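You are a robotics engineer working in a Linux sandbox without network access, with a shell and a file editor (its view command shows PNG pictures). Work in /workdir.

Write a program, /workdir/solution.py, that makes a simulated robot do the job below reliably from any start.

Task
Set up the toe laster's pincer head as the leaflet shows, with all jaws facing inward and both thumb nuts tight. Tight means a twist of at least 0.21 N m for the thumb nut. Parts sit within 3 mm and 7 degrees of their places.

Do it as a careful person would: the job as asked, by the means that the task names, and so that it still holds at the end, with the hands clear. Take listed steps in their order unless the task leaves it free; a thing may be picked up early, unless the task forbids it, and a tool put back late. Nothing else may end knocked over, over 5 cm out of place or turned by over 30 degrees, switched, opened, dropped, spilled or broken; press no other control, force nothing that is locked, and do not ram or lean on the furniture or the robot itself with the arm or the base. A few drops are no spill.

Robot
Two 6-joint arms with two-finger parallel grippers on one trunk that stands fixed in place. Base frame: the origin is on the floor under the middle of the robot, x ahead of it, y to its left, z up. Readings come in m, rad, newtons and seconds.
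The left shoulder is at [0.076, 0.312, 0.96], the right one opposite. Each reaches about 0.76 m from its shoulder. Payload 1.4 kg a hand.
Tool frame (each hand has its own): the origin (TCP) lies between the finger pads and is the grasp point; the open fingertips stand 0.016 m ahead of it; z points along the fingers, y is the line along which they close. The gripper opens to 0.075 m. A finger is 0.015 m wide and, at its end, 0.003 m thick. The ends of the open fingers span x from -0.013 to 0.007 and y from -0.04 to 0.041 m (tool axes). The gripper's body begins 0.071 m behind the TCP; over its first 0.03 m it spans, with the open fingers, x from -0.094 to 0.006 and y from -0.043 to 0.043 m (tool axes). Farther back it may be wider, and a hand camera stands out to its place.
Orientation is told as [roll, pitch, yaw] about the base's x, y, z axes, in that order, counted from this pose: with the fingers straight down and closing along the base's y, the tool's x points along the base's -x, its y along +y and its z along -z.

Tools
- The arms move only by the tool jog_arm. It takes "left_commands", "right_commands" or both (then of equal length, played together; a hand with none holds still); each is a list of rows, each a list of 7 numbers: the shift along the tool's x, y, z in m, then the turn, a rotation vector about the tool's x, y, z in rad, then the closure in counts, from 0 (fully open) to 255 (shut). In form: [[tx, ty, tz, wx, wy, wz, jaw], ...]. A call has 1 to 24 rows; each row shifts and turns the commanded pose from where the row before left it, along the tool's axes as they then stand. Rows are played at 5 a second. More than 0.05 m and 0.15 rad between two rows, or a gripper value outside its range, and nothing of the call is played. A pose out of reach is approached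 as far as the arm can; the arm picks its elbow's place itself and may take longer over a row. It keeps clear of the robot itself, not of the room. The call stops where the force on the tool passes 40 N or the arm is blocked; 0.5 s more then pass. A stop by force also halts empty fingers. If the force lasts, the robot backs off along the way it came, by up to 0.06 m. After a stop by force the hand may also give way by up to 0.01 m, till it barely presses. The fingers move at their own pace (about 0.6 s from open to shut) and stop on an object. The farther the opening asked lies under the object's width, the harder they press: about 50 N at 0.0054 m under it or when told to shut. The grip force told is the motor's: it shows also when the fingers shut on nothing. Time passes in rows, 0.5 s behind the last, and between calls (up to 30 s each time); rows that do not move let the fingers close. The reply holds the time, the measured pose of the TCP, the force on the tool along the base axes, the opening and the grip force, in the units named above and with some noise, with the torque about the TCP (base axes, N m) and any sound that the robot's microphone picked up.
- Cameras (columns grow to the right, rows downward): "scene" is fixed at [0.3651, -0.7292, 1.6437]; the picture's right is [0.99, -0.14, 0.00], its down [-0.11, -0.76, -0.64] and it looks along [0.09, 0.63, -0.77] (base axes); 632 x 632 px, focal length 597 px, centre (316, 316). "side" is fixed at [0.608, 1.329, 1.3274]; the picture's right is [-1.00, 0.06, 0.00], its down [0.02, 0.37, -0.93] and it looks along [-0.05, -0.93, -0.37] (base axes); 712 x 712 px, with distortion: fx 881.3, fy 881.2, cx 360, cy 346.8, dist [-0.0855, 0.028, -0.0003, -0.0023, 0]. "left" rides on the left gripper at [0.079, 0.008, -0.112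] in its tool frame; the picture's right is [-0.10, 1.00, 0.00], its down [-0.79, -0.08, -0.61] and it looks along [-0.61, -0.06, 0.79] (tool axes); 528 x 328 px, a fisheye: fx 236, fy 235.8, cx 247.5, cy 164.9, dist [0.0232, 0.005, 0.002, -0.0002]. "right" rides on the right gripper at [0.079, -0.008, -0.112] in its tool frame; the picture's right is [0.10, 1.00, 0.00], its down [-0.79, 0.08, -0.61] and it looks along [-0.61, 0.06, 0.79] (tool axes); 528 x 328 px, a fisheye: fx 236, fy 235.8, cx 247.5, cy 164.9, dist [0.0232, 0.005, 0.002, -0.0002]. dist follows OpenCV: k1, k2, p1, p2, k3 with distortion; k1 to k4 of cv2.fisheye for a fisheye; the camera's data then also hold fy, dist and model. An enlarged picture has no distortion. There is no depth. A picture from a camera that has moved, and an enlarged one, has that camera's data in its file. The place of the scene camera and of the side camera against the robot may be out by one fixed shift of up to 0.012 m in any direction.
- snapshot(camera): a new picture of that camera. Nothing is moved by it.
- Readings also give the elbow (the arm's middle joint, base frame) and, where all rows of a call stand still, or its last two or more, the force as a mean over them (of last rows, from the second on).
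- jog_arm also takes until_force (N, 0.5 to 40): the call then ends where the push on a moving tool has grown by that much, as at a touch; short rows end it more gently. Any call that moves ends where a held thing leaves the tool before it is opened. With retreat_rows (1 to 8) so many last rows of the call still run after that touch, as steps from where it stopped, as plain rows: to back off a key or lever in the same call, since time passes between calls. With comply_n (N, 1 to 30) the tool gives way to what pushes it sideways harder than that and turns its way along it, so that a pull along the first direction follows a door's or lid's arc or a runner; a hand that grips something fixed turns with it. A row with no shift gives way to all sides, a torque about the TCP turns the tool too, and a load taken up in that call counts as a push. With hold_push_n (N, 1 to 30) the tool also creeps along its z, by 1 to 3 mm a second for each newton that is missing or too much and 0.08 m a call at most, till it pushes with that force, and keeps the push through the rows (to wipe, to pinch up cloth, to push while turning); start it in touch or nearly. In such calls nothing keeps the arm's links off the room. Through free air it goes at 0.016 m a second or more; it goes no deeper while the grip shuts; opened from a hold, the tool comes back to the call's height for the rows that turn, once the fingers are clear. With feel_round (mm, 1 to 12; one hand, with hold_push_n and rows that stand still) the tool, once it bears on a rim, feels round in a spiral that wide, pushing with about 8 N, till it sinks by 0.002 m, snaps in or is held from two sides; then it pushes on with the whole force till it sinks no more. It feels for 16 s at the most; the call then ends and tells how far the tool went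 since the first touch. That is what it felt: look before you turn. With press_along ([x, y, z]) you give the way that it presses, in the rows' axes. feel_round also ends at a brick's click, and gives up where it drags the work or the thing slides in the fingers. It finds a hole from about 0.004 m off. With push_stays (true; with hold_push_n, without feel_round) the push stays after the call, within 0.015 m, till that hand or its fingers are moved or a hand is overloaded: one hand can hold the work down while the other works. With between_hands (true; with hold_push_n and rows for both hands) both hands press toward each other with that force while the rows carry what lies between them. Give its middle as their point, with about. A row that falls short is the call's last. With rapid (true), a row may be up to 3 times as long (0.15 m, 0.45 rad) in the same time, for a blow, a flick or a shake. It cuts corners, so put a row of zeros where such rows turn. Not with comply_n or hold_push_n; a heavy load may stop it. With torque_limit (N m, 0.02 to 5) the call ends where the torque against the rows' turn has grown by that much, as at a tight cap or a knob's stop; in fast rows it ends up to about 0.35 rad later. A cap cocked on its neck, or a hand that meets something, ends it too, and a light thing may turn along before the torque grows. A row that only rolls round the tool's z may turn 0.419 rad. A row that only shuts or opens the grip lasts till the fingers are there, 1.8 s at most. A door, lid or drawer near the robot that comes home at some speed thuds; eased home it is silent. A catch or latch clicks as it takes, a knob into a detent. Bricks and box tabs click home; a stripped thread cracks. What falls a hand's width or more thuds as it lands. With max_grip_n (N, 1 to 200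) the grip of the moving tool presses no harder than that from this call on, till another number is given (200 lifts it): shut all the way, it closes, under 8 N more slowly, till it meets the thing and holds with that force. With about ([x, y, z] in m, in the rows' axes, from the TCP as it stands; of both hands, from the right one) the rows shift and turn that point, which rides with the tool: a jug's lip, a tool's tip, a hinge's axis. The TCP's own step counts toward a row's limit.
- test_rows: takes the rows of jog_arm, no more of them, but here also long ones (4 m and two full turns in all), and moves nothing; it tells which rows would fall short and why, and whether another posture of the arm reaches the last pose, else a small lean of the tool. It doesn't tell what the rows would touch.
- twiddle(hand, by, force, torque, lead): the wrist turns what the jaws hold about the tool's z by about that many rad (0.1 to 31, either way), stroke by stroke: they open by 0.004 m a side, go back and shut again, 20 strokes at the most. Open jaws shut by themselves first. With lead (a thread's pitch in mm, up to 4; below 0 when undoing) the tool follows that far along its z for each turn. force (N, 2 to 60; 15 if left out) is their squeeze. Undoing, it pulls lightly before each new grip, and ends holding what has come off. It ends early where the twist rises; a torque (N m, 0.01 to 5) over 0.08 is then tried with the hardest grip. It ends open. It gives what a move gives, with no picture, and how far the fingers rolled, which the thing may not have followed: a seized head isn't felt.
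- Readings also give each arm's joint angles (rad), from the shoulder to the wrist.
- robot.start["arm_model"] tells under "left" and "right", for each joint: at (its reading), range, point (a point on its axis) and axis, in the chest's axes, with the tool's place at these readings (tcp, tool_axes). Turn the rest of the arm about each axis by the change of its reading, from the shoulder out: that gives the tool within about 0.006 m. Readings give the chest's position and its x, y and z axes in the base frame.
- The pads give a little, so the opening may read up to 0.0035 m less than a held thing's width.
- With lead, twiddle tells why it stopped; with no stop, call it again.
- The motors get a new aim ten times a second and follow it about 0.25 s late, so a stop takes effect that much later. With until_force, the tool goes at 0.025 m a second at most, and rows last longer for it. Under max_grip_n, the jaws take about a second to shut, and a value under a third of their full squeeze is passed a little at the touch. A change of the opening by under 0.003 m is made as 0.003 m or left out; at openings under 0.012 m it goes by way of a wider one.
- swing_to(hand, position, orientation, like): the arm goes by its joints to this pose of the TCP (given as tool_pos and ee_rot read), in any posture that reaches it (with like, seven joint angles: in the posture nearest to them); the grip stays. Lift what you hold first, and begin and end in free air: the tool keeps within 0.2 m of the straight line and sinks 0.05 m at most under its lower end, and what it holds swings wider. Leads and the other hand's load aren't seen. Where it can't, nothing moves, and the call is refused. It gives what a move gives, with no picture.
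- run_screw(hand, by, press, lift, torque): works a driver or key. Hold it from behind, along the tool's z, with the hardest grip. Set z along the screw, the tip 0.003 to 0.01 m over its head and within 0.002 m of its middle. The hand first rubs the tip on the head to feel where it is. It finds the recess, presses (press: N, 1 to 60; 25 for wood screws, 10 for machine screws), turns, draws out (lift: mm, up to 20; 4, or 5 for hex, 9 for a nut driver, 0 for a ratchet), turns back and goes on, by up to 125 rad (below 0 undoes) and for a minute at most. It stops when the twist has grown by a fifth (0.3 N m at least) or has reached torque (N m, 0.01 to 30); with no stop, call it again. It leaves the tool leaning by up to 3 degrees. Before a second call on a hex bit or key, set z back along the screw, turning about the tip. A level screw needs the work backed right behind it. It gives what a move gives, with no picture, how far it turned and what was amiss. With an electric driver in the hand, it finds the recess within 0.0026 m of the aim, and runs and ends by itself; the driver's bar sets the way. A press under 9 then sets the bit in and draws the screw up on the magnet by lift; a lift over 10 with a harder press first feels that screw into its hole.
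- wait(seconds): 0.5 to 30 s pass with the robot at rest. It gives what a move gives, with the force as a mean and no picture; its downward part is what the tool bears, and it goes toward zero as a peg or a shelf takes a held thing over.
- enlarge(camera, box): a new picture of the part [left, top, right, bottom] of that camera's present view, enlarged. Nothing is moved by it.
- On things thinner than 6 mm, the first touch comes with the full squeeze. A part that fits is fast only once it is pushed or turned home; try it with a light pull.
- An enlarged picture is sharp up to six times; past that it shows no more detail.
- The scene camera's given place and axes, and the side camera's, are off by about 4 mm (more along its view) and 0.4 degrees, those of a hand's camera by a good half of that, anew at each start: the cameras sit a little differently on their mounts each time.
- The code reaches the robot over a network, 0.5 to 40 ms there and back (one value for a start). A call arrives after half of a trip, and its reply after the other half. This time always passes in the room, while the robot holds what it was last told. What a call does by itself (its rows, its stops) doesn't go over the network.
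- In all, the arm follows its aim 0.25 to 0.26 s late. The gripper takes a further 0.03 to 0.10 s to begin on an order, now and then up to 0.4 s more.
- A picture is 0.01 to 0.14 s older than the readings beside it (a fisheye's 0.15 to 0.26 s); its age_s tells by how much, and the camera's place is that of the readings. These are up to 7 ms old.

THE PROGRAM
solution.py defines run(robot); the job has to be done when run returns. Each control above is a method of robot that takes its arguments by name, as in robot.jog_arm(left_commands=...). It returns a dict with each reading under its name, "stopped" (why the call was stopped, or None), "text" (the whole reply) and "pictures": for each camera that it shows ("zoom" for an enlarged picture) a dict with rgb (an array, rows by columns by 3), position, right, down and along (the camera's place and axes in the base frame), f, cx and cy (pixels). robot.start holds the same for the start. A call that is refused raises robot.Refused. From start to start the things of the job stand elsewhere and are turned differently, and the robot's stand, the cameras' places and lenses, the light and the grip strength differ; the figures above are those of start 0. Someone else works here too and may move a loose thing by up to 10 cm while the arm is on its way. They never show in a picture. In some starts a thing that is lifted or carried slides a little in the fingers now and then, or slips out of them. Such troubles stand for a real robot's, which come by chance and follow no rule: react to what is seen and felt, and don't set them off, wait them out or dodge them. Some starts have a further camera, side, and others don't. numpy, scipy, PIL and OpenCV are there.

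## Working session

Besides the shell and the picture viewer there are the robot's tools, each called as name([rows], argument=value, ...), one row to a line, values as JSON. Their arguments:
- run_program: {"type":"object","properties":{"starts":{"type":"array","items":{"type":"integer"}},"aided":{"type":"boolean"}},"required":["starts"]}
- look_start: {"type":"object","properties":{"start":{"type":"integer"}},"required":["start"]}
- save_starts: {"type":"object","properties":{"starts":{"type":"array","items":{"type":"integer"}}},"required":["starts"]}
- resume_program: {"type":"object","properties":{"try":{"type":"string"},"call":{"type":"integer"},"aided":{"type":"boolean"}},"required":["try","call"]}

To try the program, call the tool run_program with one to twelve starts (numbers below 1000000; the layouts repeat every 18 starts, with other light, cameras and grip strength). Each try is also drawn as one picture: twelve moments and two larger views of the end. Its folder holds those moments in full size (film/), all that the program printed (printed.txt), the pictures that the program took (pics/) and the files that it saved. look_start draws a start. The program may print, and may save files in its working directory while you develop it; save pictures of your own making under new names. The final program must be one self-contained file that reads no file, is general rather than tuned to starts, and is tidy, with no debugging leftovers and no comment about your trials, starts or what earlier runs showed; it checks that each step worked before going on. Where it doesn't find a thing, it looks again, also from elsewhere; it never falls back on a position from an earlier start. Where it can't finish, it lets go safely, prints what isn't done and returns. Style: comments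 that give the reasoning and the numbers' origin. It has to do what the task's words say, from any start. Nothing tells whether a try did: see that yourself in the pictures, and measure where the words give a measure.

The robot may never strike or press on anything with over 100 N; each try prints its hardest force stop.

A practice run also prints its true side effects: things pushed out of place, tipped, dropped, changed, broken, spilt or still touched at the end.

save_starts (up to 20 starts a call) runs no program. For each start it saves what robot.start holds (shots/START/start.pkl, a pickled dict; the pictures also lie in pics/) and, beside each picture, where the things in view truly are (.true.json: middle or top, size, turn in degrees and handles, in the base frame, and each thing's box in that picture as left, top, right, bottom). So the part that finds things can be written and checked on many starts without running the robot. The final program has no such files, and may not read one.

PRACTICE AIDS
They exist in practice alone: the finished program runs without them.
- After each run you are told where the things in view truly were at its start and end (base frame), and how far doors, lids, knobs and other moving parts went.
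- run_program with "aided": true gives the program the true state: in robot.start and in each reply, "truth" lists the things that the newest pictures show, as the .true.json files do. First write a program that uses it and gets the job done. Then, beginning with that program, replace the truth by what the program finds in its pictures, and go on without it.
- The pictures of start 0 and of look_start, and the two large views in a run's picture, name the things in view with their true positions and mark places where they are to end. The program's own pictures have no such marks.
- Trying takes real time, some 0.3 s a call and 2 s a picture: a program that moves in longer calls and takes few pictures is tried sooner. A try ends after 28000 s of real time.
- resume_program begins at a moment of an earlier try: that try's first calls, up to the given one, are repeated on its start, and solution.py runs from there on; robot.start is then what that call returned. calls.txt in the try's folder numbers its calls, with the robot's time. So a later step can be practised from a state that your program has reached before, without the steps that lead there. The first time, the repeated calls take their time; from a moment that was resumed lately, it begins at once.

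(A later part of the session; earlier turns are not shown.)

```bash
cd /workdir; cat src/h_job.py | head -300
```

```text
# ================================================================ the job

class Setback(Exception):
    """A step did not work out; the job looks at how things stand and plans anew."""


GRIP_FORCE = 50         # N, to carry a part
TIGHT = 0.33            # N m over the idle reading: the 0.21 asked for, and four times the readings' noise
PITCH = 1.25 * MM       # the studs are M8


class Job:
    def __init__(self, robot):
        self.robot, self.world = robot, World(robot)
        self.arms = self.world.arms
        self.rng = np.random.default_rng(0)
        self.gauge = None
        self.freed = Counter()      # for each kind: how often it was tried to free one ahead of its turn
        self.homes = {arm: self.home_for(arm) for arm in self.arms}

    # ---- getting about

    def home_for(self, arm):
        """The posture to wait in: swung outward, to where it hides least of the bench from the scene camera."""
        bench = np.mgrid[0.2:0.75:0.03, -0.6:0.6:0.03, BENCH:1].reshape(3, -1).T
        eye = self.world.cameras[0].pose[:3, 3]
        return min((tucked(swing) for swing in (-1.15, -1.5, -1.85, -2.2, -0.8)),
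                   key=lambda joints: hidden(bench, eye, arm.body(joints)).sum() // 8)

    def relief(self, but=None, wary=False):
        return Relief(self.world.solids(but), UNKNOWN if wary else BENCH)

    def travel(self, arm, joints, relief):
        path = None if joints is None else route(arm, joints, relief)
        if path is None:
            raise Setback(f'no way for the {arm.side} arm')
        if not arm.follow(path, 0.04):
            raise Setback(f'the {arm.side} arm was held up')

    def rise(self, arm, relief):
        """Up to where the fingers have room to open all the way."""
        ways = ways_out(arm, arm.joints, relief, OPEN, must=True)
        if ways and len(ways[0][1]) > 1 and not arm.follow(ways[0][1], 0.03):
            raise Setback(f'the {arm.side} arm was held up')

    def park(self, but=None, wary=False):
        for arm in self.arms:
            if arm is not but and abs(arm.joints - self.homes[arm]).max() > 0.15:
                self.travel(arm, self.homes[arm], self.relief(wary=wary))

    def viewpoints(self, arm, target, near, far, relief):
        """Postures, clear of everything, in which the hand camera has the target in its middle."""
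        n = 800
        R = (Rotation.from_rotvec(self.rng.normal(0, 0.45, (n, 3)) * [1, 1, 0])
             * Rotation.from_rotvec(np.outer(self.rng.uniform(-np.pi, np.pi, n), EZ))).as_matrix() @ DOWN
        T = np.tile(np.eye(4), (n, 1, 1))
        T[:, :3, :3] = R
        # Aimed a little above the picture's middle, where the fingers are not in the way.
        ahead = apply(arm.mount, np.outer(self.rng.uniform(near, far, n), unit(np.array([0, -0.25, 1]))))
        T[:, :3, 3] = target - (R @ ahead[..., None])[..., 0]
        joints = arm.joints_for(T)
        joints = joints[(arm.slack(joints) > 0.15) & (R[:, 2, 2] < -0.4)]
        return joints[free(arm, joints, relief, (30, 30))]

    def go_and_look(self, target, radius, near, far):
        """A hand camera's picture of that place, steeply from above; each call finds another viewpoint."""
        relief, plain = self.relief(wary=True), self.relief()
        for arm in sorted(self.arms, key=lambda arm: norm(target - shoulder(arm.side))):
            joints = self.viewpoints(arm, target, near, far, relief)
            eyes = (arm.tool_at(joints) @ arm.mount)[:, :3, 3]
            costs = 2 * plain.hides(target, eyes) - unit(eyes - target)[:, 2] + self.rng.uniform(0, 0.3, len(eyes))
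            if len(joints):
                self.park(but=arm, wary=True)
                self.travel(arm, joints[costs.argmin()], relief)
                return arm.look(target, radius)
        return None

    # ---- taking stock

    def cameras_in_turn(self):
        """For the head and the leaflet, which are large: the fixed cameras, first as things are and then
        with the arms out of their way, and at last the hand cameras, turned to the bench's middle."""
        yield from self.world.cameras
        self.park(wary=True)
        yield from self.world.cameras
        for arm in self.arms:
            self.park(but=arm, wary=True)
            self.travel(arm, tucked(0.5), self.relief(wary=True))
            yield arm

    def find_fixtures(self):
        world, best = self.world, Fit(np.eye(4))
        for camera in self.cameras_in_turn():
            best = max(best, world.find_head(camera), key=lambda fit: fit.match)
            if best.match > 0.65:
                break
        if best.match < 0.4:
            raise Setback('the pincer head is nowhere to be seen')
        world.head = Thing(HEAD, frame(rot_z(heading(best.pose)), (*best.pose[:2, 3], BENCH)))
        # Till it is seen, the leaflet is taken to stand as near as it could: against the head's back.
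        world.leaflet = Thing(LEAFLET, world.head.pose @ level(140, 0, 0))
        world.things = [world.head, world.leaflet]
        for camera in self.cameras_in_turn():
            if world.sight_leaflet(camera):
                break

    def gauge_arm(self, arm):
        """Looks at the head from postures as unlike each other as can be; tells how many bore fruit."""
        world, relief = self.world, self.relief(wary=True)
        self.park(but=arm, wary=True)
        choice = self.viewpoints(arm, world.head.middle, 0.22, 0.4, relief)
        tour = [choice[norm(choice - choice.mean(0)).argmin()]] if len(choice) else []
        while 0 < len(tour) < 9:
            tour.append(choice[norm(choice[:, None] - np.array(tour)).min(1).argmax()])
        seen = 0
        while tour:
            joints = tour.pop(norm(np.array(tour) - arm.joints).argmin() if seen else 0)
            try:
                self.travel(arm, joints, relief)
            except Setback:
                continue
            view = arm.look(world.head.middle, 0.19)
            # The readings may be 6 degrees out: some 50 mm at this distance.
            fit = view and world.sight_head(view, *((60, 8) if seen == 0 else (30, 4) if seen < 3 else (12, 1.5)))
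            if fit and fit.match > 0.4:
                seen += 1
                self.gauge.add(arm, view, fit)
                world.head.pose = self.gauge.head
                view.pose = arm.tool @ arm.camera_on_tool()
                world.learn_bench_colour(view)
        return seen

    def survey(self):
        world = self.world
        self.find_fixtures()
        self.gauge = Gauge(self.arms, world.head.pose, HEAD.solid.middle)
        for arm in self.arms:
            seen = self.gauge_arm(arm)
            if seen < 6 and seen + self.gauge_arm(arm) < 4:
                raise Setback(f'the {arm.side} arm could not be gauged')
        self.park(wary=True)
        for camera in world.cameras:
            world.anchor(camera)
        any(world.sight_leaflet(camera) for camera in world.cameras)
        self.search()

    def search(self):
        """Looks for all that is missing: with the scene camera, and then close up from place to place."""
        world = self.world
        from_afar = int(bool(world.leads))
        for look in range(15):
            if not world.missing():
                break
            try:
                # Where a thing was lost is looked at first: only a hand camera can tell how it has fallen.
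                if look == from_afar:
                    self.park(wary=True)
                    view = world.cameras[0].whole()
                else:
                    view = self.go_and_look(world.likeliest_place(), 0.2, 0.22, 0.32)
            except Setback:
                continue
            if view:
                world.scan(view)
        world.leads = []

    def recheck(self):
        """Forgets the loose things that are plainly no longer where they were."""
        world = self.world
        self.park(wary=True)
        for thing in [t for t in world.things if t.kind not in (HEAD, LEAFLET) and not t.seat]:
            fit = world.sight(world.cameras[0], thing)
            if fit.score < SURE and world.in_plain_view(world.cameras[0], thing):
                world.forget(thing)

    # ---- choosing

    def outlook(self, thing, cleared):
        """The relief when the thing's turn has come; cleared: without the parts that will have left the bench."""
        world = self.world
        earlier = world.seats[:[seat.kind for seat in world.seats].index(thing.kind)]
        gone = [seat.kind for seat in earlier if cleared]
        return Relief([(seat.kind.solid, world.head.pose @ seat.pose) for seat in earlier if not seat.thing]
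                      + [(t.kind.solid, t.pose) for t in world.things if t is not thing and (t.seat or t.kind not in gone)])

    def ways(self, things, seat):
        """The first move of the best way to bring one of the things to the seat, or None. A thing of
        another kind is only taken to where it can wait for its own."""
        world, later = self.world, None
        if things[0].kind is not seat.kind:
            later = self.outlook(things[0], False)
            seat = max((seat for seat in world.seats if seat.kind is things[0].kind),
                       key=lambda seat: seat.pose[2, 2] * things[0].pose[2, 2] - norm((world.head.pose @ seat.pose - things[0].pose)[:3, 3]))
        goal, reliefs = seat.goal(world.head.pose), {thing: self.relief(thing) for thing in things}
        moves = [] if later else [plan(self.arms, thing, goal, reliefs[thing]) for thing in things]
        # A stop can't win against a direct move that costs less than the stop and two fair grips.
        if min([move.cost for move in moves if move], default=np.inf) > STOP_COST + 1.5:
            moves += [plan(self.arms, thing, goal, relief, stops_for(thing, later or relief, world.ground(), goal), later)
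                      for thing, relief in reliefs.items()]
        return min(filter(None, moves), key=lambda move: move.cost, default=None)

    def foresee(self, seat):
        """A move that frees a part which the filled head would shut in, or which is hard to get at anyway."""
        for thing in self.world.things:
            if thing.kind.grips and not thing.seat and self.freed[thing.kind] < 8:
                relief = self.relief(thing)
                now, then = (pick_cost(self.arms, thing.kind, thing.pose, r) for r in (relief, self.outlook(thing, True)))
                if then > AWKWARD:
                    self.freed[thing.kind] += thing.kind is not seat.kind
                    move = plan_push(self.arms, thing, relief, self.relief(), min(now, 9)) if now > AWKWARD else None
                    move = move or (self.ways([thing], seat) if now < then - 1 else None)
                    if move:
                        return move
        return None

    def choose(self, seat):
        goal = self.world.head.pose @ seat.pose
        things = [t for t in self.world.things if t.kind is seat.kind and not t.seat]
        # A plate that lies the wrong way up for this side is the other side's.
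        things = [t for t in things if seat.kind is not PLATE or t.pose[2, 2] * goal[2, 2] > 0] or things
        if not things:
            raise Setback(f'no {seat.kind.name} is to be seen')
        move = self.foresee(seat) or self.ways(things, seat) or plan_push(self.arms, things[0], self.relief(things[0]), self.relief(), 9)
        if move is None:
            self.world.forget(things[0])    # a closer look may show that it lies otherwise
            raise Setback(f'no grip takes the {seat.kind.name} to its place')
        return move

    # ---- pushing

    def push(self, move):
        arm, thing, world = move.arm, move.thing, self.world
        relief, start = self.relief(), move.start
        self.park(but=arm)
        self.rise(arm, relief)
        arm.open_to(0, max_grip_n=10)
        self.travel(arm, arm.solve(backed(start, APPROACH), 0), relief)
        fit = world.sight(arm, thing)
        if fit.score > FOUND:
            start = shifted(start, gap(fit.pose, thing.pose, thing.kind.solid.middle)[:3] * [1, 1, 0])
        if arm.line(shifted(start, 2 * MM * EZ)):
            arm.settle(start, 0.016 * EZ, within=1.2, care=(0.5, 0.5, 1), tries=6)
            arm.line(shifted(start, move.stroke), pace=0.006)
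        arm.line(shifted(arm.tool, -0.008 * unit(move.stroke)))
        arm.line(backed(arm.tool, APPROACH))
        # Where it has really got to has to be seen anew.
        thing.pose = move.end
        world.forget(thing)
        self.search()

    # ---- picking

    def pick(self, move):
        arm, thing, world = move.arm, move.thing, self.world
        kind, relief = thing.kind, self.relief()
        thing.pose = move.start
        self.park(but=arm)
        self.rise(arm, relief)
        arm.open_to(move.width + TO_PICK)
        self.travel(arm, arm.solve(backed(thing.pose @ move.grip, APPROACH), 0), relief)
        fit = world.sight(arm, thing, all_turns=True)
        if fit.score < SURE:
            world.forget(thing)
            raise Setback(f'the {kind.name} is not where it was')
        moved, thing.pose = gap(fit.pose, thing.pose, kind.solid.middle), fit.pose
        if norm(moved[:3]) > 12 * MM or norm(moved[3:]) > 12 * DEG:
            raise Setback(f'the {kind.name} lies otherwise than was thought')
        tool = thing.pose @ move.grip
        if norm(moved[:3]) > 2 * MM or norm(moved[3:]) > 2 * DEG:
            arm.line(backed(tool, APPROACH - 0.008), rest=0)
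        there = arm.line(shifted(tool, 2 * MM * EZ))
        if there:
            arm.settle(tool, (0, 0, 0.01), within=1.2, care=(1, 1, 1), tries=8)
            there = norm(gap(tool, arm.tool)[:3]) < 5 * MM
        if there:
            arm.open_to(0, max_grip_n=GRIP_FORCE)
        # The pads give, so that the opening reads some 1.5 mm less than the part.
        if not there or abs(arm.width + 1.5 * MM - move.width) > 4 * MM:
            arm.open_to(max(arm.width, move.width) + TO_PICK)
            arm.line(backed(arm.tool, APPROACH))
            raise Setback(f'the fingers missed the {kind.name}')
        # Shutting squares the part up between the pads.
        grip, pinch = inv(arm.tool) @ thing.pose, apply(move.grip, (0, 0, 0.008))
        square = Rotation.from_matrix(swing_onto(grip[:3, :3] @ move.grip[:3, 1], EY)).as_rotvec()
        arm.grip = nudged(grip, np.r_[0, -apply(grip, pinch)[1], 0, square], apply(grip, pinch))
        arm.load, arm.held_width = thing, move.width
        if not arm.line(shifted(arm.tool, LIFT * EZ)):
            raise Setback(f'the {kind.name} did not come up')

    def sight_load(self, arm):
        """How the load sits in the fingers. Between the pads it can only slide and swing."""
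        if not arm.still_holds():
            raise Setback(f'the {arm.load.kind.name} has slipped out')
        thing, tool, world = arm.load, arm.tool, self.world
        kind, T = thing.kind, tool @ arm.grip
        middle = apply(T, kind.solid.middle)
        view = arm.look(middle, kind.solid.radius + 0.015)
        if view is None:
```

```bash
cd /workdir; cat src/h_job.py | tail -n +301
```

```text
            return
        prior = leeway([2.5, 0.7, 2.5], [1, 4, 1], tool[:3, :3], tool[:3, 3] - middle)
        screens = world.screens(view, thing)
        fit = world.judge(view, kind, refine([view], kind.solid, T, prior, screens, 3), screens)
        if fit.score < 0.55:
            slides = [nudged(arm.grip, np.array([x * MM, 0, z * MM, 0, swing * DEG, 0]), 0.008 * EZ)
                      for x in (-5, 0, 5) for z in (-5, 0, 5, 10) for swing in range(-36, 37, 6)]
            slid = world.spot(view, kind, list(tool @ np.array(slides)), 1.5, thing, prior)
            fit = slid if slid.score > 1.15 * fit.score else fit
        if fit.score > 0.15:
            arm.grip = inv(tool) @ fit.pose

    # ---- placing

    def let_go(self, arm, pose, spare):
        thing, tool = arm.load, arm.tool
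        arm.open_to(arm.held_width + spare)
        thing.pose, arm.load = pose, None
        if not arm.line(backed(tool, APPROACH)):
            arm.line(shifted(tool, LIFT * EZ))

    def put_down(self, move):
        arm = move.arm
        self.travel(arm, arm.solve(shifted(move.end, LIFT * EZ) @ inv(arm.grip), 0), self.relief())
        self.sight_load(arm)
        tool = move.end @ inv(arm.grip)
        if not arm.line(shifted(tool, 4 * MM * EZ)):
            raise Setback(f'the {move.thing.kind.name} could not be put down')
        arm.settle(shifted(tool, 3 * MM * EZ), arm.grip[:3, 3], within=1.5, tries=3)
        arm.line(shifted(arm.tool, (tool[2, 3] - arm.tool[2, 3] - 1 * MM) * EZ))
        self.let_go(arm, shifted(move.end, (arm.tool @ arm.grip - move.end)[:3, 3] * [1, 1, 0]), TO_PICK)

    def shed(self, arm):
        """Gets a part out of the hand that is too askew to be stood anywhere."""
        thing, relief = arm.load, self.relief()
        tool = plan_shed(arm, relief, self.world.ground())
        if tool is None:
            raise Setback(f'there is no room to put the {thing.kind.name} down')
        self.travel(arm, arm.solve(shifted(tool, LIFT * EZ), 0), relief)
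        arm.line(tool)
        self.let_go(arm, arm.tool @ arm.grip, TO_PICK)
        self.world.forget(thing)

    def head_nearby(self, arm):
        """The head's pose as this hand has it here, which takes out what the gauge left over."""
        view = arm.look(apply(arm.tool, (0.01, 0, 0.05)), 0.13)
        fit = self.world.sight_head(view, 1.5, 0.3)
        return fit.pose if fit.match > 0.3 else self.world.head.pose

    def insert(self, move, seat):
        """Brings the part over its seat by eye and lowers it; where it stands on the rim instead of going
        in, lifts it and tries again, farther and farther round the place that it seemed to be."""
        arm, world = move.arm, self.world
        place, head = inv(world.head.pose) @ shifted(move.end, -seat.stands * EZ), world.head.pose

        def tool_for(height, aside=np.zeros(6)):
            return nudged(shifted(head @ place, height * EZ), aside) @ inv(arm.grip)

        def miss():
            return gap(arm.tool @ arm.grip, head @ place)

        self.travel(arm, arm.solve(tool_for(seat.depth + 12 * MM), 0), self.relief())
        for trial in range(10):
            # A sunflower's pattern covers the ground evenly; the chamfers forgive about 1.5 mm.
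            r = np.sqrt(max(trial - 1, 0))
            aside = r * np.array([np.cos(2.4 * trial) * MM, np.sin(2.4 * trial) * MM, 0, 0, 0, (-1) ** trial * 0.7 * DEG])
            for height, within in ((4 * MM, 1.2), (2 * MM, 0.7)):
                self.sight_load(arm)
                head = self.head_nearby(arm)
                goal = tool_for(seat.depth + height, aside)
                if trial and not self.relief().clear(arm_points(arm, arm.joints_for(goal)[None], arm.width), (0, -1.5))[0]:
                    raise Setback(f'the {seat.kind.name} has slid too far in the fingers')
                if norm(gap(goal, arm.tool)[:3]) > 5 * MM and not arm.line(goal):
                    raise Setback(f'the {seat.kind.name} did not get over its place')
                arm.settle(goal, arm.grip[:3, 3], within)
            arm.sink(tool_for(seat.entered - 3 * MM, aside), arm.grip[:3, 3])
            self.sight_load(arm)
            head = self.head_nearby(arm)
            if miss()[2] < seat.entered and norm(miss()[:2]) < 2.5 * MM and norm(miss()[3:]) < 8 * DEG:
                break
            arm.line(shifted(arm.tool, (seat.depth + 6 * MM - miss()[2]) * EZ))
        else:
            raise Setback(f'the {seat.kind.name} does not go into its place')
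        if seat.kind is NUT:
            self.start_thread(arm, head @ place)
        else:
            arm.line(shifted(arm.tool, -(miss()[2] + 0.5 * MM) * EZ), pace=0.008)
        self.let_go(arm, move.end, TO_LET_GO)
        self.inspect(move.thing, seat, arm)

    def inspect(self, thing, seat, arm=None):
        """Is the part in its seat? Where the first look leaves a doubt, looks again from elsewhere."""
        world, kind = self.world, thing.kind
        radius, place, fit = max(kind.solid.radius + 0.02, 0.09), world.head.pose @ seat.pose, Fit(thing.pose)
        for look in range(3):
            view = arm.look(thing.middle, radius) if arm and not look else self.go_and_look(thing.middle, radius, 0.16, 0.26)
            if view is None:
                continue
            head = world.sight_head(view, 1.5, 0.3)
            if head.match > 0.3:
                view.pose = world.head.pose @ inv(head.pose) @ view.pose
            # Once on its peg or in its socket, it can only be too high or, a pincer, face the wrong way.
            screens = world.screens(view, thing)
            fit = max((world.judge(view, kind, refine([view], kind.solid, shifted(place @ level(0, 0, 0, turn), height * MM * EZ),
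                                                      leeway([0.3, 0.3, 4], 1), screens), screens)
                       for turn in (0, 180)[:1 + (kind in PINCERS)] for height in (0, 3, 6, 10, 14)), key=lambda fit: fit.match)
            thing.pose = fit.pose if fit.match > 0.5 else thing.pose
            if fit.match > 0.5 and fit.points > 40 and seat.holds(inv(world.head.pose) @ fit.pose):
                thing.seat, seat.thing = seat, thing
                return
        thing.seat = seat.thing = None
        seat.tight = False
        if fit.match < 0.5:
            world.forget(thing)
        raise Setback(f'the {kind.name} does not sit in its place')

    # ---- the thumb nuts

    def start_thread(self, arm, nut):
        """Up to half a turn in the grip that brought the nut, so that it is on the thread when let go."""
        path = arm.joints_for(np.array([nudged(arm.tool, np.array([0, 0, -MM, 0, 0, -a * DEG]), nut[:3, 3]) for a in range(0, 181, 10)]))
        path = path[:np.argmin(np.r_[arm.slack(path) > 0.1, False])]
        points = [arm_points(arm, arm.joints_for(backed(arm.tool_at(path), by)), arm.width + TO_LET_GO) for by in (-MM, APPROACH)]
        fine = np.isfinite(points[1]).all((1, 2)) & self.relief().clear(np.nan_to_num(np.concatenate(points, 1)), Relief.TIGHT)
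        path = path[:np.argmin(np.r_[fine, False])]
        if len(path) > 1:
            arm.follow(path, 0.02, torque_limit=0.2)

    def tighten(self, seat):
        """Runs the nut down stroke by stroke in a light grip, which slips before the thread could strip."""
        world, thing, width = self.world, seat.thing, NUT.grips.widths[0]
        arm, stroke = plan_stroke(self.arms, world.head.pose @ seat.pose, self.relief(thing))
        if arm is None:
            raise Setback('no hand can turn the thumb nut')
        height = max((inv(world.head.pose @ seat.pose) @ thing.pose)[2, 3], 0)
        self.park(but=arm)
        self.rise(arm, self.relief())
        arm.open_to(width + TO_PICK)
        self.travel(arm, arm.solve(backed(shifted(world.head.pose @ seat.pose, height * EZ) @ stroke[0], APPROACH), 0), self.relief())
        nut = self.head_nearby(arm) @ seat.pose
        sweep = (len(stroke) - 1) / len(NUT.alike)
        if not arm.line(shifted(nut, height * EZ) @ stroke[0]):
            raise Setback('the fingers did not get to the thumb nut')
        # A turn and a half more than the height calls for leaves room for strokes that fall short.
        for _ in range(int((height / PITCH + 1.5) / sweep) + 4):
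            path = arm.joints_for(shifted(nut, height * EZ) @ stroke)
            arm.settle(arm.tool_at(path[0]), (0, 0, 0.008), within=1.2, tries=3)
            arm.open_to(0, max_grip_n=30)
            if abs(arm.width + 1.5 * MM - width) > 4 * MM:      # the nut is not between the fingers
                arm.open_to(width + TO_PICK)
                break
            ran_free = arm.follow(path, 0.031, rest=0, torque_limit=0.15)
            height = max(height - PITCH * sweep * ran_free, 0)
            self.turn_back(arm, path)
            if (not ran_free or height == 0) and self.prove_tight(arm, nut @ stroke[0], nut[:3, 3], height):
                seat.tight = True
                break
        arm.line(backed(arm.tool, APPROACH))
        self.inspect(thing, seat, arm)
        if not seat.tight:
            raise Setback('the thumb nut has not come tight')

    @staticmethod
    def turn_back(arm, path):
        arm.open_to(NUT.grips.widths[0] + TO_PICK)
        if not arm.follow(path[norm(path - arm.joints).argmin()::-1], 0.031, rest=0):
            raise Setback(f'the {arm.side} arm was held up')

    def prove_tight(self, arm, tool, axis, height):
        """Turns on by 2 degrees at a time, and reads the twist against that of the same turn with open
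        fingers, which is the joints' friction. Lets go at once where it is enough."""
        path = arm.joints_for(np.array([nudged(tool, np.array([0, 0, height, 0, 0, -a * DEG]), axis) for a in range(0, 45, 2)]))

        def twist(k):
            arm.play([arm.aim + path[k] - path[k - 1]], rest=0)
            return (arm.reply[arm.side + '_torque'] + np.cross(arm.tool[:3, 3] - axis, arm.reply[arm.side + '_force']))[2]
        idle = np.mean([twist(k) for k in range(1, 5)][1:])
        arm.open_to(0, max_grip_n=45)
        for k in range(5, len(path)):
            if twist(k) - idle > TIGHT:
                arm.open_to(NUT.grips.widths[0] + TO_PICK)
                return True
        self.turn_back(arm, path)
        return False

    # ---- the whole

    def advance(self, seat):
        """One move toward having the seat done."""
        if seat.thing:
            return self.tighten(seat)
        arm = next((arm for arm in self.arms if arm.load), None)
        if arm is None:
            move = self.choose(seat)
            arm = move.arm
            if isinstance(move, Push):
                arm.trying = move.start
                return self.push(move)
            arm.trying = move.start @ move.grip
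            self.pick(move)
        self.sight_load(arm)
        move = self.ways([arm.load], seat)
        if move is None:
            self.shed(arm)
            raise Setback(f'the {seat.kind.name} was held in a way that leads nowhere')
        arm.trying = move.end @ move.grip
        if move.last:
            self.insert(move, seat)
        else:
            self.put_down(move)

    def recover(self):
        world = self.world
        for arm in self.arms:
            if arm.trying is not None:
                arm.failures.append(arm.trying)
            arm.trying = None
            if arm.load:
                arm.rest()
                arm.load.pose = arm.tool @ arm.grip
                if not arm.still_holds():
                    world.forget(arm.load)
                    arm.load = None
        if not any(arm.load for arm in self.arms):
            self.recheck()
            self.search()

    def attempt(self, step, *arguments):
        """Tells whether the step went through."""
        try:
            step(*arguments)
            return True
        except (Setback, self.robot.Refused) as setback:
            print(f'Setback: {setback}.')
            return False

    def fill(self, seat):
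        setbacks = 0
        for _ in range(40):
            if not self.attempt(self.advance, seat):
                setbacks += 1
                self.attempt(self.recover)
            for arm in self.arms:
                arm.trying = None
            if seat.done or setbacks == 15:
                break
        return seat.done

    def run(self):
        # The leaflet's order is binding, so the work ends at the first step that can't be done.
        if self.attempt(self.survey) or self.attempt(self.survey):
            all(self.fill(seat) for seat in self.world.seats)
        for arm in self.arms:
            if arm.load:
                self.attempt(self.shed, arm)
        self.attempt(self.park)
        undone = [seat.kind.name for seat in self.world.seats if not seat.done]
        print('Not done: ' + ', '.join(undone) + '.' if undone else 'The head is set up and both thumb nuts are tight.')


def run(robot):
    Job(robot).run()
```

```bash
cd /workdir; cat src/e_kit.py; cat src/b_models.py
```

```text
# ================================================================ kinds of things

def ramp(x, zero, one):
    return np.clip((x - zero) / (one - zero), 0, 1)


# How much a pixel has a thing's colour, told against the bench so that a camera's cast drops out:
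# a is the logarithm of red over green, b of green over blue, and light of the brightness.
COLOURS = {
    'red': lambda a, b, light: ramp(a, 0.2, 0.45) * ramp(b, 0.25, 0.05),
    'yellow': lambda a, b, light: ramp(b, 0.15, 0.4) * ramp(a, -0.4, -0.25),
    'green': lambda a, b, light: ramp(a, -0.2, -0.35) * ramp(b, -0.25, -0.1),
    'cream': lambda a, b, light: ramp(light, 0.15, 0.35) * ramp(a, 0, -0.06) * ramp(a, -0.3, -0.2) * ramp(b - 1.7 * a, -0.05, 0.05),
    'wood': lambda a, b, light: ramp(a + b, 0.04, 0.11) * ramp(a + b, 0.4, 0.28) * ramp(light, -0.15, 0),
    'black': lambda a, b, light: ramp(light, -0.3, -0.6) * ramp(a, -0.4, -0.25) * ramp(b, 0.25, 0.1) * ramp(a + b, -0.8, -0.6),
    'white': lambda a, b, light: ramp(light, 0.1, 0.4) * ramp(b, -0.03, -0.12),
    'bench': lambda a, b, light: ramp(np.hypot(a, b), 0.1, 0.06),
    'blue': lambda a, b, light: ramp(a + b, -0.6, -0.9) * ramp(b, -0.3, -0.5),
}


class Kind:
    """pinches: where two opposite faces can be gripped, as (middle, axis, width in mm, dislike).
    turns: in how many turns about its z it looks and fits alike."""

    def __init__(self, name, solid, colour, pinches=(), turns=1):
        self.name, self.solid, self.colour = name, solid, colour
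        self.alike = np.array([level(0, 0, 0, 360 * k / turns) for k in range(turns)])
        self.grips = Grips(solid, pinches, (1,) if turns % 2 == 0 else (1, -1)) if pinches else None
        self.rests = resting_poses(solid) if pinches else [np.eye(4)]
        painted = np.vstack([p.corners for p in solid.prisms if p.painted])
        self.patch_middle = (painted.min(0) + painted.max(0)) / 2
        self.patch_area = ConvexHull(painted).area / 4      # the mean shadow of a convex body
        # All attitudes, some 20 degrees apart; a spiral spreads a hundred evenly over the sphere.
        up, around = np.linspace(0.99, -0.99, 100), 2.4 * np.arange(100)
        if turns > 2:
            up, around = np.cos(np.arange(10, 180, 12) * DEG), 0
        ups = np.c_[np.sqrt(1 - up ** 2) * np.cos(around), np.sqrt(1 - up ** 2) * np.sin(around), up]
        self.askew = self.turned([frame(swing_onto(u, EZ)) for u in ups], 20) if pinches else []

    def turned(self, rests, step):
        """These poses in all turns about the vertical that differ, `step` degrees apart."""
        return [level(0, 0, 0, turn) @ T for T in rests
                for turn in np.arange(0, 360 / (len(self.alike) if abs(T[2, 2]) > 0.999 else 1), step)]


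def resting_poses(solid):
    """The ways a solid can lie on a level top at height zero, upright first."""
    weight = solid.skin(2).mean(0)
    hull, poses, downs = ConvexHull(solid.corners), [np.eye(4)], [-EZ]
    planes = hull.equations
    for plane in planes[np.argsort(-(planes[:, :3] @ weight + planes[:, 3]))]:
        foot = weight - (plane[:3] @ weight + plane[3]) * plane[:3]
        if (planes[:, :3] @ foot + planes[:, 3]).max() < 1e-6 and (np.array(downs) @ plane[:3]).max() < np.cos(40 * DEG):
            downs.append(plane[:3])
            R = swing_onto(plane[:3], -EZ)
            poses.append(frame(R, [*(-R @ weight)[:2], -plane[3]]))
    return poses


class Grips:
    """All the ways to hold a solid: the tool's pose in its frame, the opening, and a dislike."""

    def __init__(self, solid, pinches, senses):
        # Where on the pads (tool x and z) the pinch lies. The nearer to their end at z = 16 mm, the less
        # of them bears; only their very corners reach a flat thing on the bench at a slant.
        spots = [(-1, 2, 0), (-1, 8, 0.25), (0.5, 13, 0.7)]
        if np.ptp(solid.corners[:, 2]) < 18 * MM:
            spots += [(4.5, 14, 0.9), (-3.5, 14, 0.9)]
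        skin, rows = solid.skin(2), []
        heights, backs = np.array(FINGER)[::-1, :2].T * MM
        for middle, axis, width, dislike in pinches:
            middle, axis = np.array(middle) * MM, unit(np.array(axis, float))
            down = unit(axis[2] * axis - EZ) if abs(axis[2]) < 0.9 else EX
            for y in np.outer(senses, axis):
                for pitch in np.arange(0, 360, 10) * DEG:
                    R = rot(y * pitch) @ np.array([np.cross(y, down), y, down]).T
                    for across, ahead, shallow in spots:
                        T = frame(R, middle - R @ np.array([across, 0, ahead]) * MM)
                        px, py, pz = apply(inv(T), skin).T
                        between = (pz < 18 * MM) & (px < 10 * MM) & (px > np.interp(pz, heights, backs) - 2 * MM)
                        palm = (pz < -50 * MM) & (px < 14 * MM) & (px > -101 * MM) & (abs(py) < 47 * MM)
                        camera = (pz < -100 * MM) & (px < 110 * MM) & (abs(py) < 26 * MM)
                        if abs(py[between]).max() < (width / 2 + 1.5) * MM and not (palm | camera).any():
                            rows.append((T, width * MM, dislike + shallow))
        self.poses, self.widths, self.dislikes = (np.array(column) for column in zip(*rows))
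        self.in_hand = np.zeros(len(rows), bool)

    def and_also(self, pose, width):
        more = copy.copy(self)
        more.poses, more.widths, more.dislikes = np.vstack([self.poses, [pose]]), np.r_[self.widths, width], np.r_[self.dislikes, 0]
        more.in_hand = np.r_[self.in_hand, True]
        return more


def pincer_kind(name, width, colour):
    lean = 21.5 * DEG   # the mean of the jaws' front and back faces
    return Kind(name, pincer_solid(width - 0.2), colour,
                [((5, 0, 59), EY, width, 0), ((-1, 0, 59), EY, width, 0.3), ((0, 0, 38), EY, 16, 0.3),
                 ((0, 0, 38), EX, 17.6, 0.4), ((3.7, 0, 57), (np.cos(lean), 0, -np.sin(lean)), 17.5, 0.8)])


HEAD = Kind('head', head_solid(), 'blue')
LEAFLET = Kind('leaflet', leaflet_solid(), 'white')
TOE = pincer_kind('toe pincer', 26, 'red')
CORNER = pincer_kind('corner pincer', 20, 'yellow')
SIDE = pincer_kind('side pincer', 16, 'black')
PINCERS = TOE, CORNER, SIDE
PAD = Kind('insole pad', pad_solid(), 'cream',
           [((-8, 0, 10), EY, 47.5, 0), ((-8, 0, 14), EY, 47.5, 0.2), ((-24, 0, 13), EY, 46.5, 0.4), ((10, 0, 15), EY, 46.7, 0.6),
            ((14, 0, 10), EZ, 20, 0)])
GUIDE = Kind('last guide', guide_solid(), 'yellow',
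             [((-2, 0, 24), EY, 54, 0), ((0, 0, 13), EX, 28, 0.2), ((0, 0, 10), EZ, 20, 0.5)])
PLATE = Kind('wiper plate', plate_solid(), 'green',
             [((26, -8, 5), EY, 48, 0), ((112.5, -35.9, 5), (0.626, 0.78, 0), 50.3, 0.2)])
NUT = Kind('thumb nut', nut_solid(), 'yellow', [((0, 0, 10.5), EY, 29.6, 0)], turns=72)
HOLDER = Kind('pincer holder', holder_solid(), 'wood', turns=2)
COLOUR_OF = {kind.solid: kind.colour for kind in (HEAD, LEAFLET, TOE, CORNER, SIDE, PAD, GUIDE, PLATE, NUT, HOLDER)}
IN_HOLDER = 6       # mm from the bench to the foot of a pincer in a holder


class Seat:
    """A part's place in the head's frame. Heights over it, in mm: depth, where the part first touches;
    entered, under which it has surely gone in; stands, where it is left when let go."""

    def __init__(self, kind, pose, depth, entered, stands=0):
        self.kind, self.pose = kind, pose
        self.depth, self.entered, self.stands = depth * MM, entered * MM, stands * MM
        self.thing, self.tight = None, False

    @property
    def done(self):
        return self.thing is not None and (self.tight or self.kind is not NUT)

    def goal(self, head):
        """Where the part is to be let go."""
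        return shifted(head @ self.pose, self.stands * EZ)

    def holds(self, pose):
        """Is that pose within the task's 3 mm and 7 degrees, less what the camera may err by? A nut may
        be anywhere along its stud until it is tight."""
        miss = min((gap(pose, self.pose @ turn, self.kind.solid.middle) for turn in self.kind.alike), key=lambda m: norm(m[3:]))
        if self.kind is NUT:
            miss[2], miss[5] = miss[2] if self.tight else max(miss[2] - self.stands, 0), 0
        return norm(miss[:3]) < 2.2 * MM and norm(miss[3:]) < 5.5 * DEG


def leaflet_steps():
    pincers = [Seat(kind, level(x, y, 12, turn + 180), 18, 13)
               for kind, (x, y, turn) in zip([TOE] + [CORNER] * 2 + [SIDE] * 4, SOCKETS)]
    turned_over = frame(np.diag([1.0, -1, -1]), (0, 0, 10 * MM))
    # A plate meets its stud at 19 mm and its pin at 13; a nut goes 2 mm onto the stud before the thread bites.
    return (pincers + [Seat(PAD, level(-4, 0, 50), 13, 9), Seat(GUIDE, level(-95, 0, 40), 13, 9),
                       Seat(PLATE, level(-38, 112, 88), 19, 9), Seat(PLATE, level(-38, -112, 88) @ turned_over, 19, 9)]
            + [Seat(NUT, level(-38, y, 98), 9, 8, 7) for y in (112, -112)])


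class Thing:
    def __init__(self, kind, pose):
        self.kind, self.pose, self.seat = kind, pose, None

    @property
    def middle(self):
        return apply(self.pose, self.kind.solid.middle)


# ================================================================ the kit
# All sizes are in mm and were measured on enlarged pictures of the parts, taken from all sides.
# The head's frame: origin under the middle of its base plate, x toward the toe.

SIDEWAYS = frame(np.array([EX, EZ, -EY]).T)     # for outlines drawn in the x-z plane
SOCKETS = [(68, 0, 0)] + [(x, s * y, s * turn) for x, y, turn in
                          [(50.1, 37.8, 47.2), (11.4, 57.3, 77.2), (-31.3, 58.1, 100.5)] for s in (1, -1)]


def peg(outline, tip, z0, z1, chamfer, hide=''):
    return [Prism(outline, z0, z1 - chamfer, False, hide=hide),
            Prism(outline, z1 - chamfer, z1, False, taper=tip, hide='bs')]


def head_solid():
    outer, inner = np.arccos(-40 / 98), np.arccos(-40 / 63)
    horseshoe = np.vstack([arc(98, 78, -outer, outer, 41, (-12, 0)), arc(63, 43, inner, -inner, 41, (-12, 0))])
    prisms = [Prism(box_ring(250, 270, corner=15), 0, 12, fillet=1, hide='b'),
              Prism(horseshoe, 12, 30, False, [box_ring(18.6, 16.6, (x, y), a) for x, y, a in SOCKETS], hide='bs')]
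    for x, top in ((-4, 50), (-95, 40)):
        prisms += [Prism(circle(25, (x, 0)), 12, top, False, hide='b')]
        prisms += peg(box_ring(12, 12, (x, 0)), box_ring(8.8, 8.8, (x, 0)), top, top + 13, 2.8)
    for s in (1, -1):
        prisms += [Prism(circle(16, (98.8, 62 * s)), 12, 88, False, hide='b'),
                   Prism(span(-56, 30, 99 * s, 125 * s), 12, 88, fillet=3, hide='b')]
        for x, top in ((-38, 107), (14, 101)):
            prisms += peg(circle(8.2, (x, 112 * s)), circle(5.2, (x, 112 * s)), 88, top, 1.5, 'bt')
        prisms += [Prism(circle(9.4, (x, 120 * s), 12), 12, 15, False, hide='bs') for x in (110, -110)]
    return Solid(prisms, 2)


def pincer_solid(width):
    """Origin under the foot of the steel shank, jaws toward x."""
    front = [(9, 48), (17.9, 67.4), (15.6, 71.4), (8, 66.8), (1.2, 48)]
    rear = [(-1.2, 48), (6.4, 67.1), (14, 71.9), (12.2, 73.9), (-2.9, 66), (-9, 48)]
    return Solid([Prism(box_ring(14.8, 12.8), 0, 2.8, False, taper=box_ring(18, 16), hide='ts'),
                  Prism(box_ring(18, 16), 2.8, 30, False), Prism(box_ring(17.6, 15.6), 30, 48, hide='bt')]
                 + [Prism(jaw, -width / 2, width / 2, pose=SIDEWAYS) for jaw in (front, rear)], 1, 0.1)


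def pad_solid():
    """Origin at the mouth of its square socket, the round tip toward x."""
    outline = np.vstack([arc(40, 24, -np.pi / 2, np.pi / 2, 17), [(-32, 23), (-32, -23)]])
    return Solid([Prism(outline, 0, 14, holes=[box_ring(12.6, 12.6)], hide='t'), Prism(outline, 14, 20, hide='b')])


def guide_solid():
    """Origin at the mouth of its square socket; the hollow opens toward x."""
    ring, half = box_ring(28, 54, corner=3), np.arccos(3.45 / 24.2)
    top = np.vstack([[(14, 25.5), (11, 27)], ring[6:18], [(11, -27), (14, -25.5)],
                     arc(24.2, 24.2, np.pi + half, np.pi - half, 17, (17.45, 0))])
    return Solid([Prism(ring, 0, 19, holes=[box_ring(12.6, 12.6)], hide='t'), Prism(ring, 19, 20, hide='bt'), Prism(top, 20, 38, hide='b'),
                  Prism(span(13.9, 14, -22, 22), 19, 20, hide='bs')])


def plate_solid():
    """Origin under the stud's hole, x toward the pin's hole. Turned over, it fits the right side."""
    hollow = arc(98.8, 80, np.arcsin(12.5 / 80), np.arccos(-43.7 / 98.8), 25, (26, -112))
    outline = np.vstack([[(-17.7, 16), (88.3, 16), (154.2, -36.7), (154.2, -99.5)], hollow])
    return Solid([Prism(outline, 0, 10, holes=[circle(8.6), circle(8.6, (52, 0))], hide='s')], 2.5, 0.3)


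def nut_solid():
    """The knob has twelve sides, near enough to a circle; its collar goes below."""
    return Solid([Prism(circle(29.6, n=28), 5.4, 16, holes=[circle(8.8)]), Prism(circle(17.2), 0, 5.4, hide='t')], 1, 0.3)


def holder_solid():
    """Its sockets lie along the middle line, y; holders differ in how many they have."""
    return Solid([Prism(box_ring(60, 190, corner=5), 0, 20)], 2.5)


def leaflet_solid():
    """The board leans back at 60 degrees on a foot; origin under the middle of its lower edge."""
    return Solid([Prism(span(0, 306, -210, 210), -1, 0, pose=frame(rot(-60 * DEG * EY)), hide='bs'),
                  Prism([(3, 0), (193, 0), (154, 260)], -205, 205, False, pose=SIDEWAYS, hide='bts')], 6)


# ================================================================ the hand
# Tool frame; read off pictures of the gripper taken square-on against a millimetre grid.

# Sections through one finger: z, its -x edge, its +x edge, its thickness.
FINGER = [(16, -6.5, 6.5, 3), (0, -18, 6.5, 5.5), (-20, -34, 6.5, 10), (-37, -53, 6.5, 17), (-48, -71, 7, 21),
          (-57, -96, 7, 24), (-73, -96, 7, 24)]


def finger_solid(s):
    """The finger on the side s of y, as it lies when the hand is shut."""
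    return Solid([Prism(span(a1, b1, 0, s * t1), z1, z0, taper=span(a0, b0, 0, s * t0), hide='bt' if z0 < 16 else 'b')
                  for (z0, a0, b0, t0), (z1, a1, b1, t1) in zip(FINGER, FINGER[1:])], 0.6)


FINGERS = {s: finger_solid(s) for s in (1, -1)}
PALM = Solid([Prism(span(-96, 7, -42, 42), -93, -57), Prism(circle(59, (-44, 0), 12), -200, -93)])
HAND_CAMERA = Solid([Prism(span(72, 103, -20, 20), -139, -108), Prism(span(-15, 72, -13, 13), -131, -120)])
# The wrist motor stands out forward from the link that carries the roll joint.
WRIST = Solid([Prism(span(30, 100, -34, 34), -34, 45), Prism(span(-35, 35, -38, 38), 0, 105)])
FOREARM = Solid([Prism([(-45, -40), (45, -40), (280, 20), (280, 100), (20, 100)], -45, 45, pose=SIDEWAYS)])
UPPER_ARM = Solid([Prism(span(-50, 50, -55, 55), -45, 305)])
# Base frame: the plate that carries both arms, and their two feet. The robot keeps clear of itself by its
# readings, so the plate is taken 10 mm larger.
TRUNK = Solid([Prism(span(-83, 176, -430, 430), 790, 870)] + [Prism(circle(120, (60, y)), 860, 1000) for y in (300, -300)])
```

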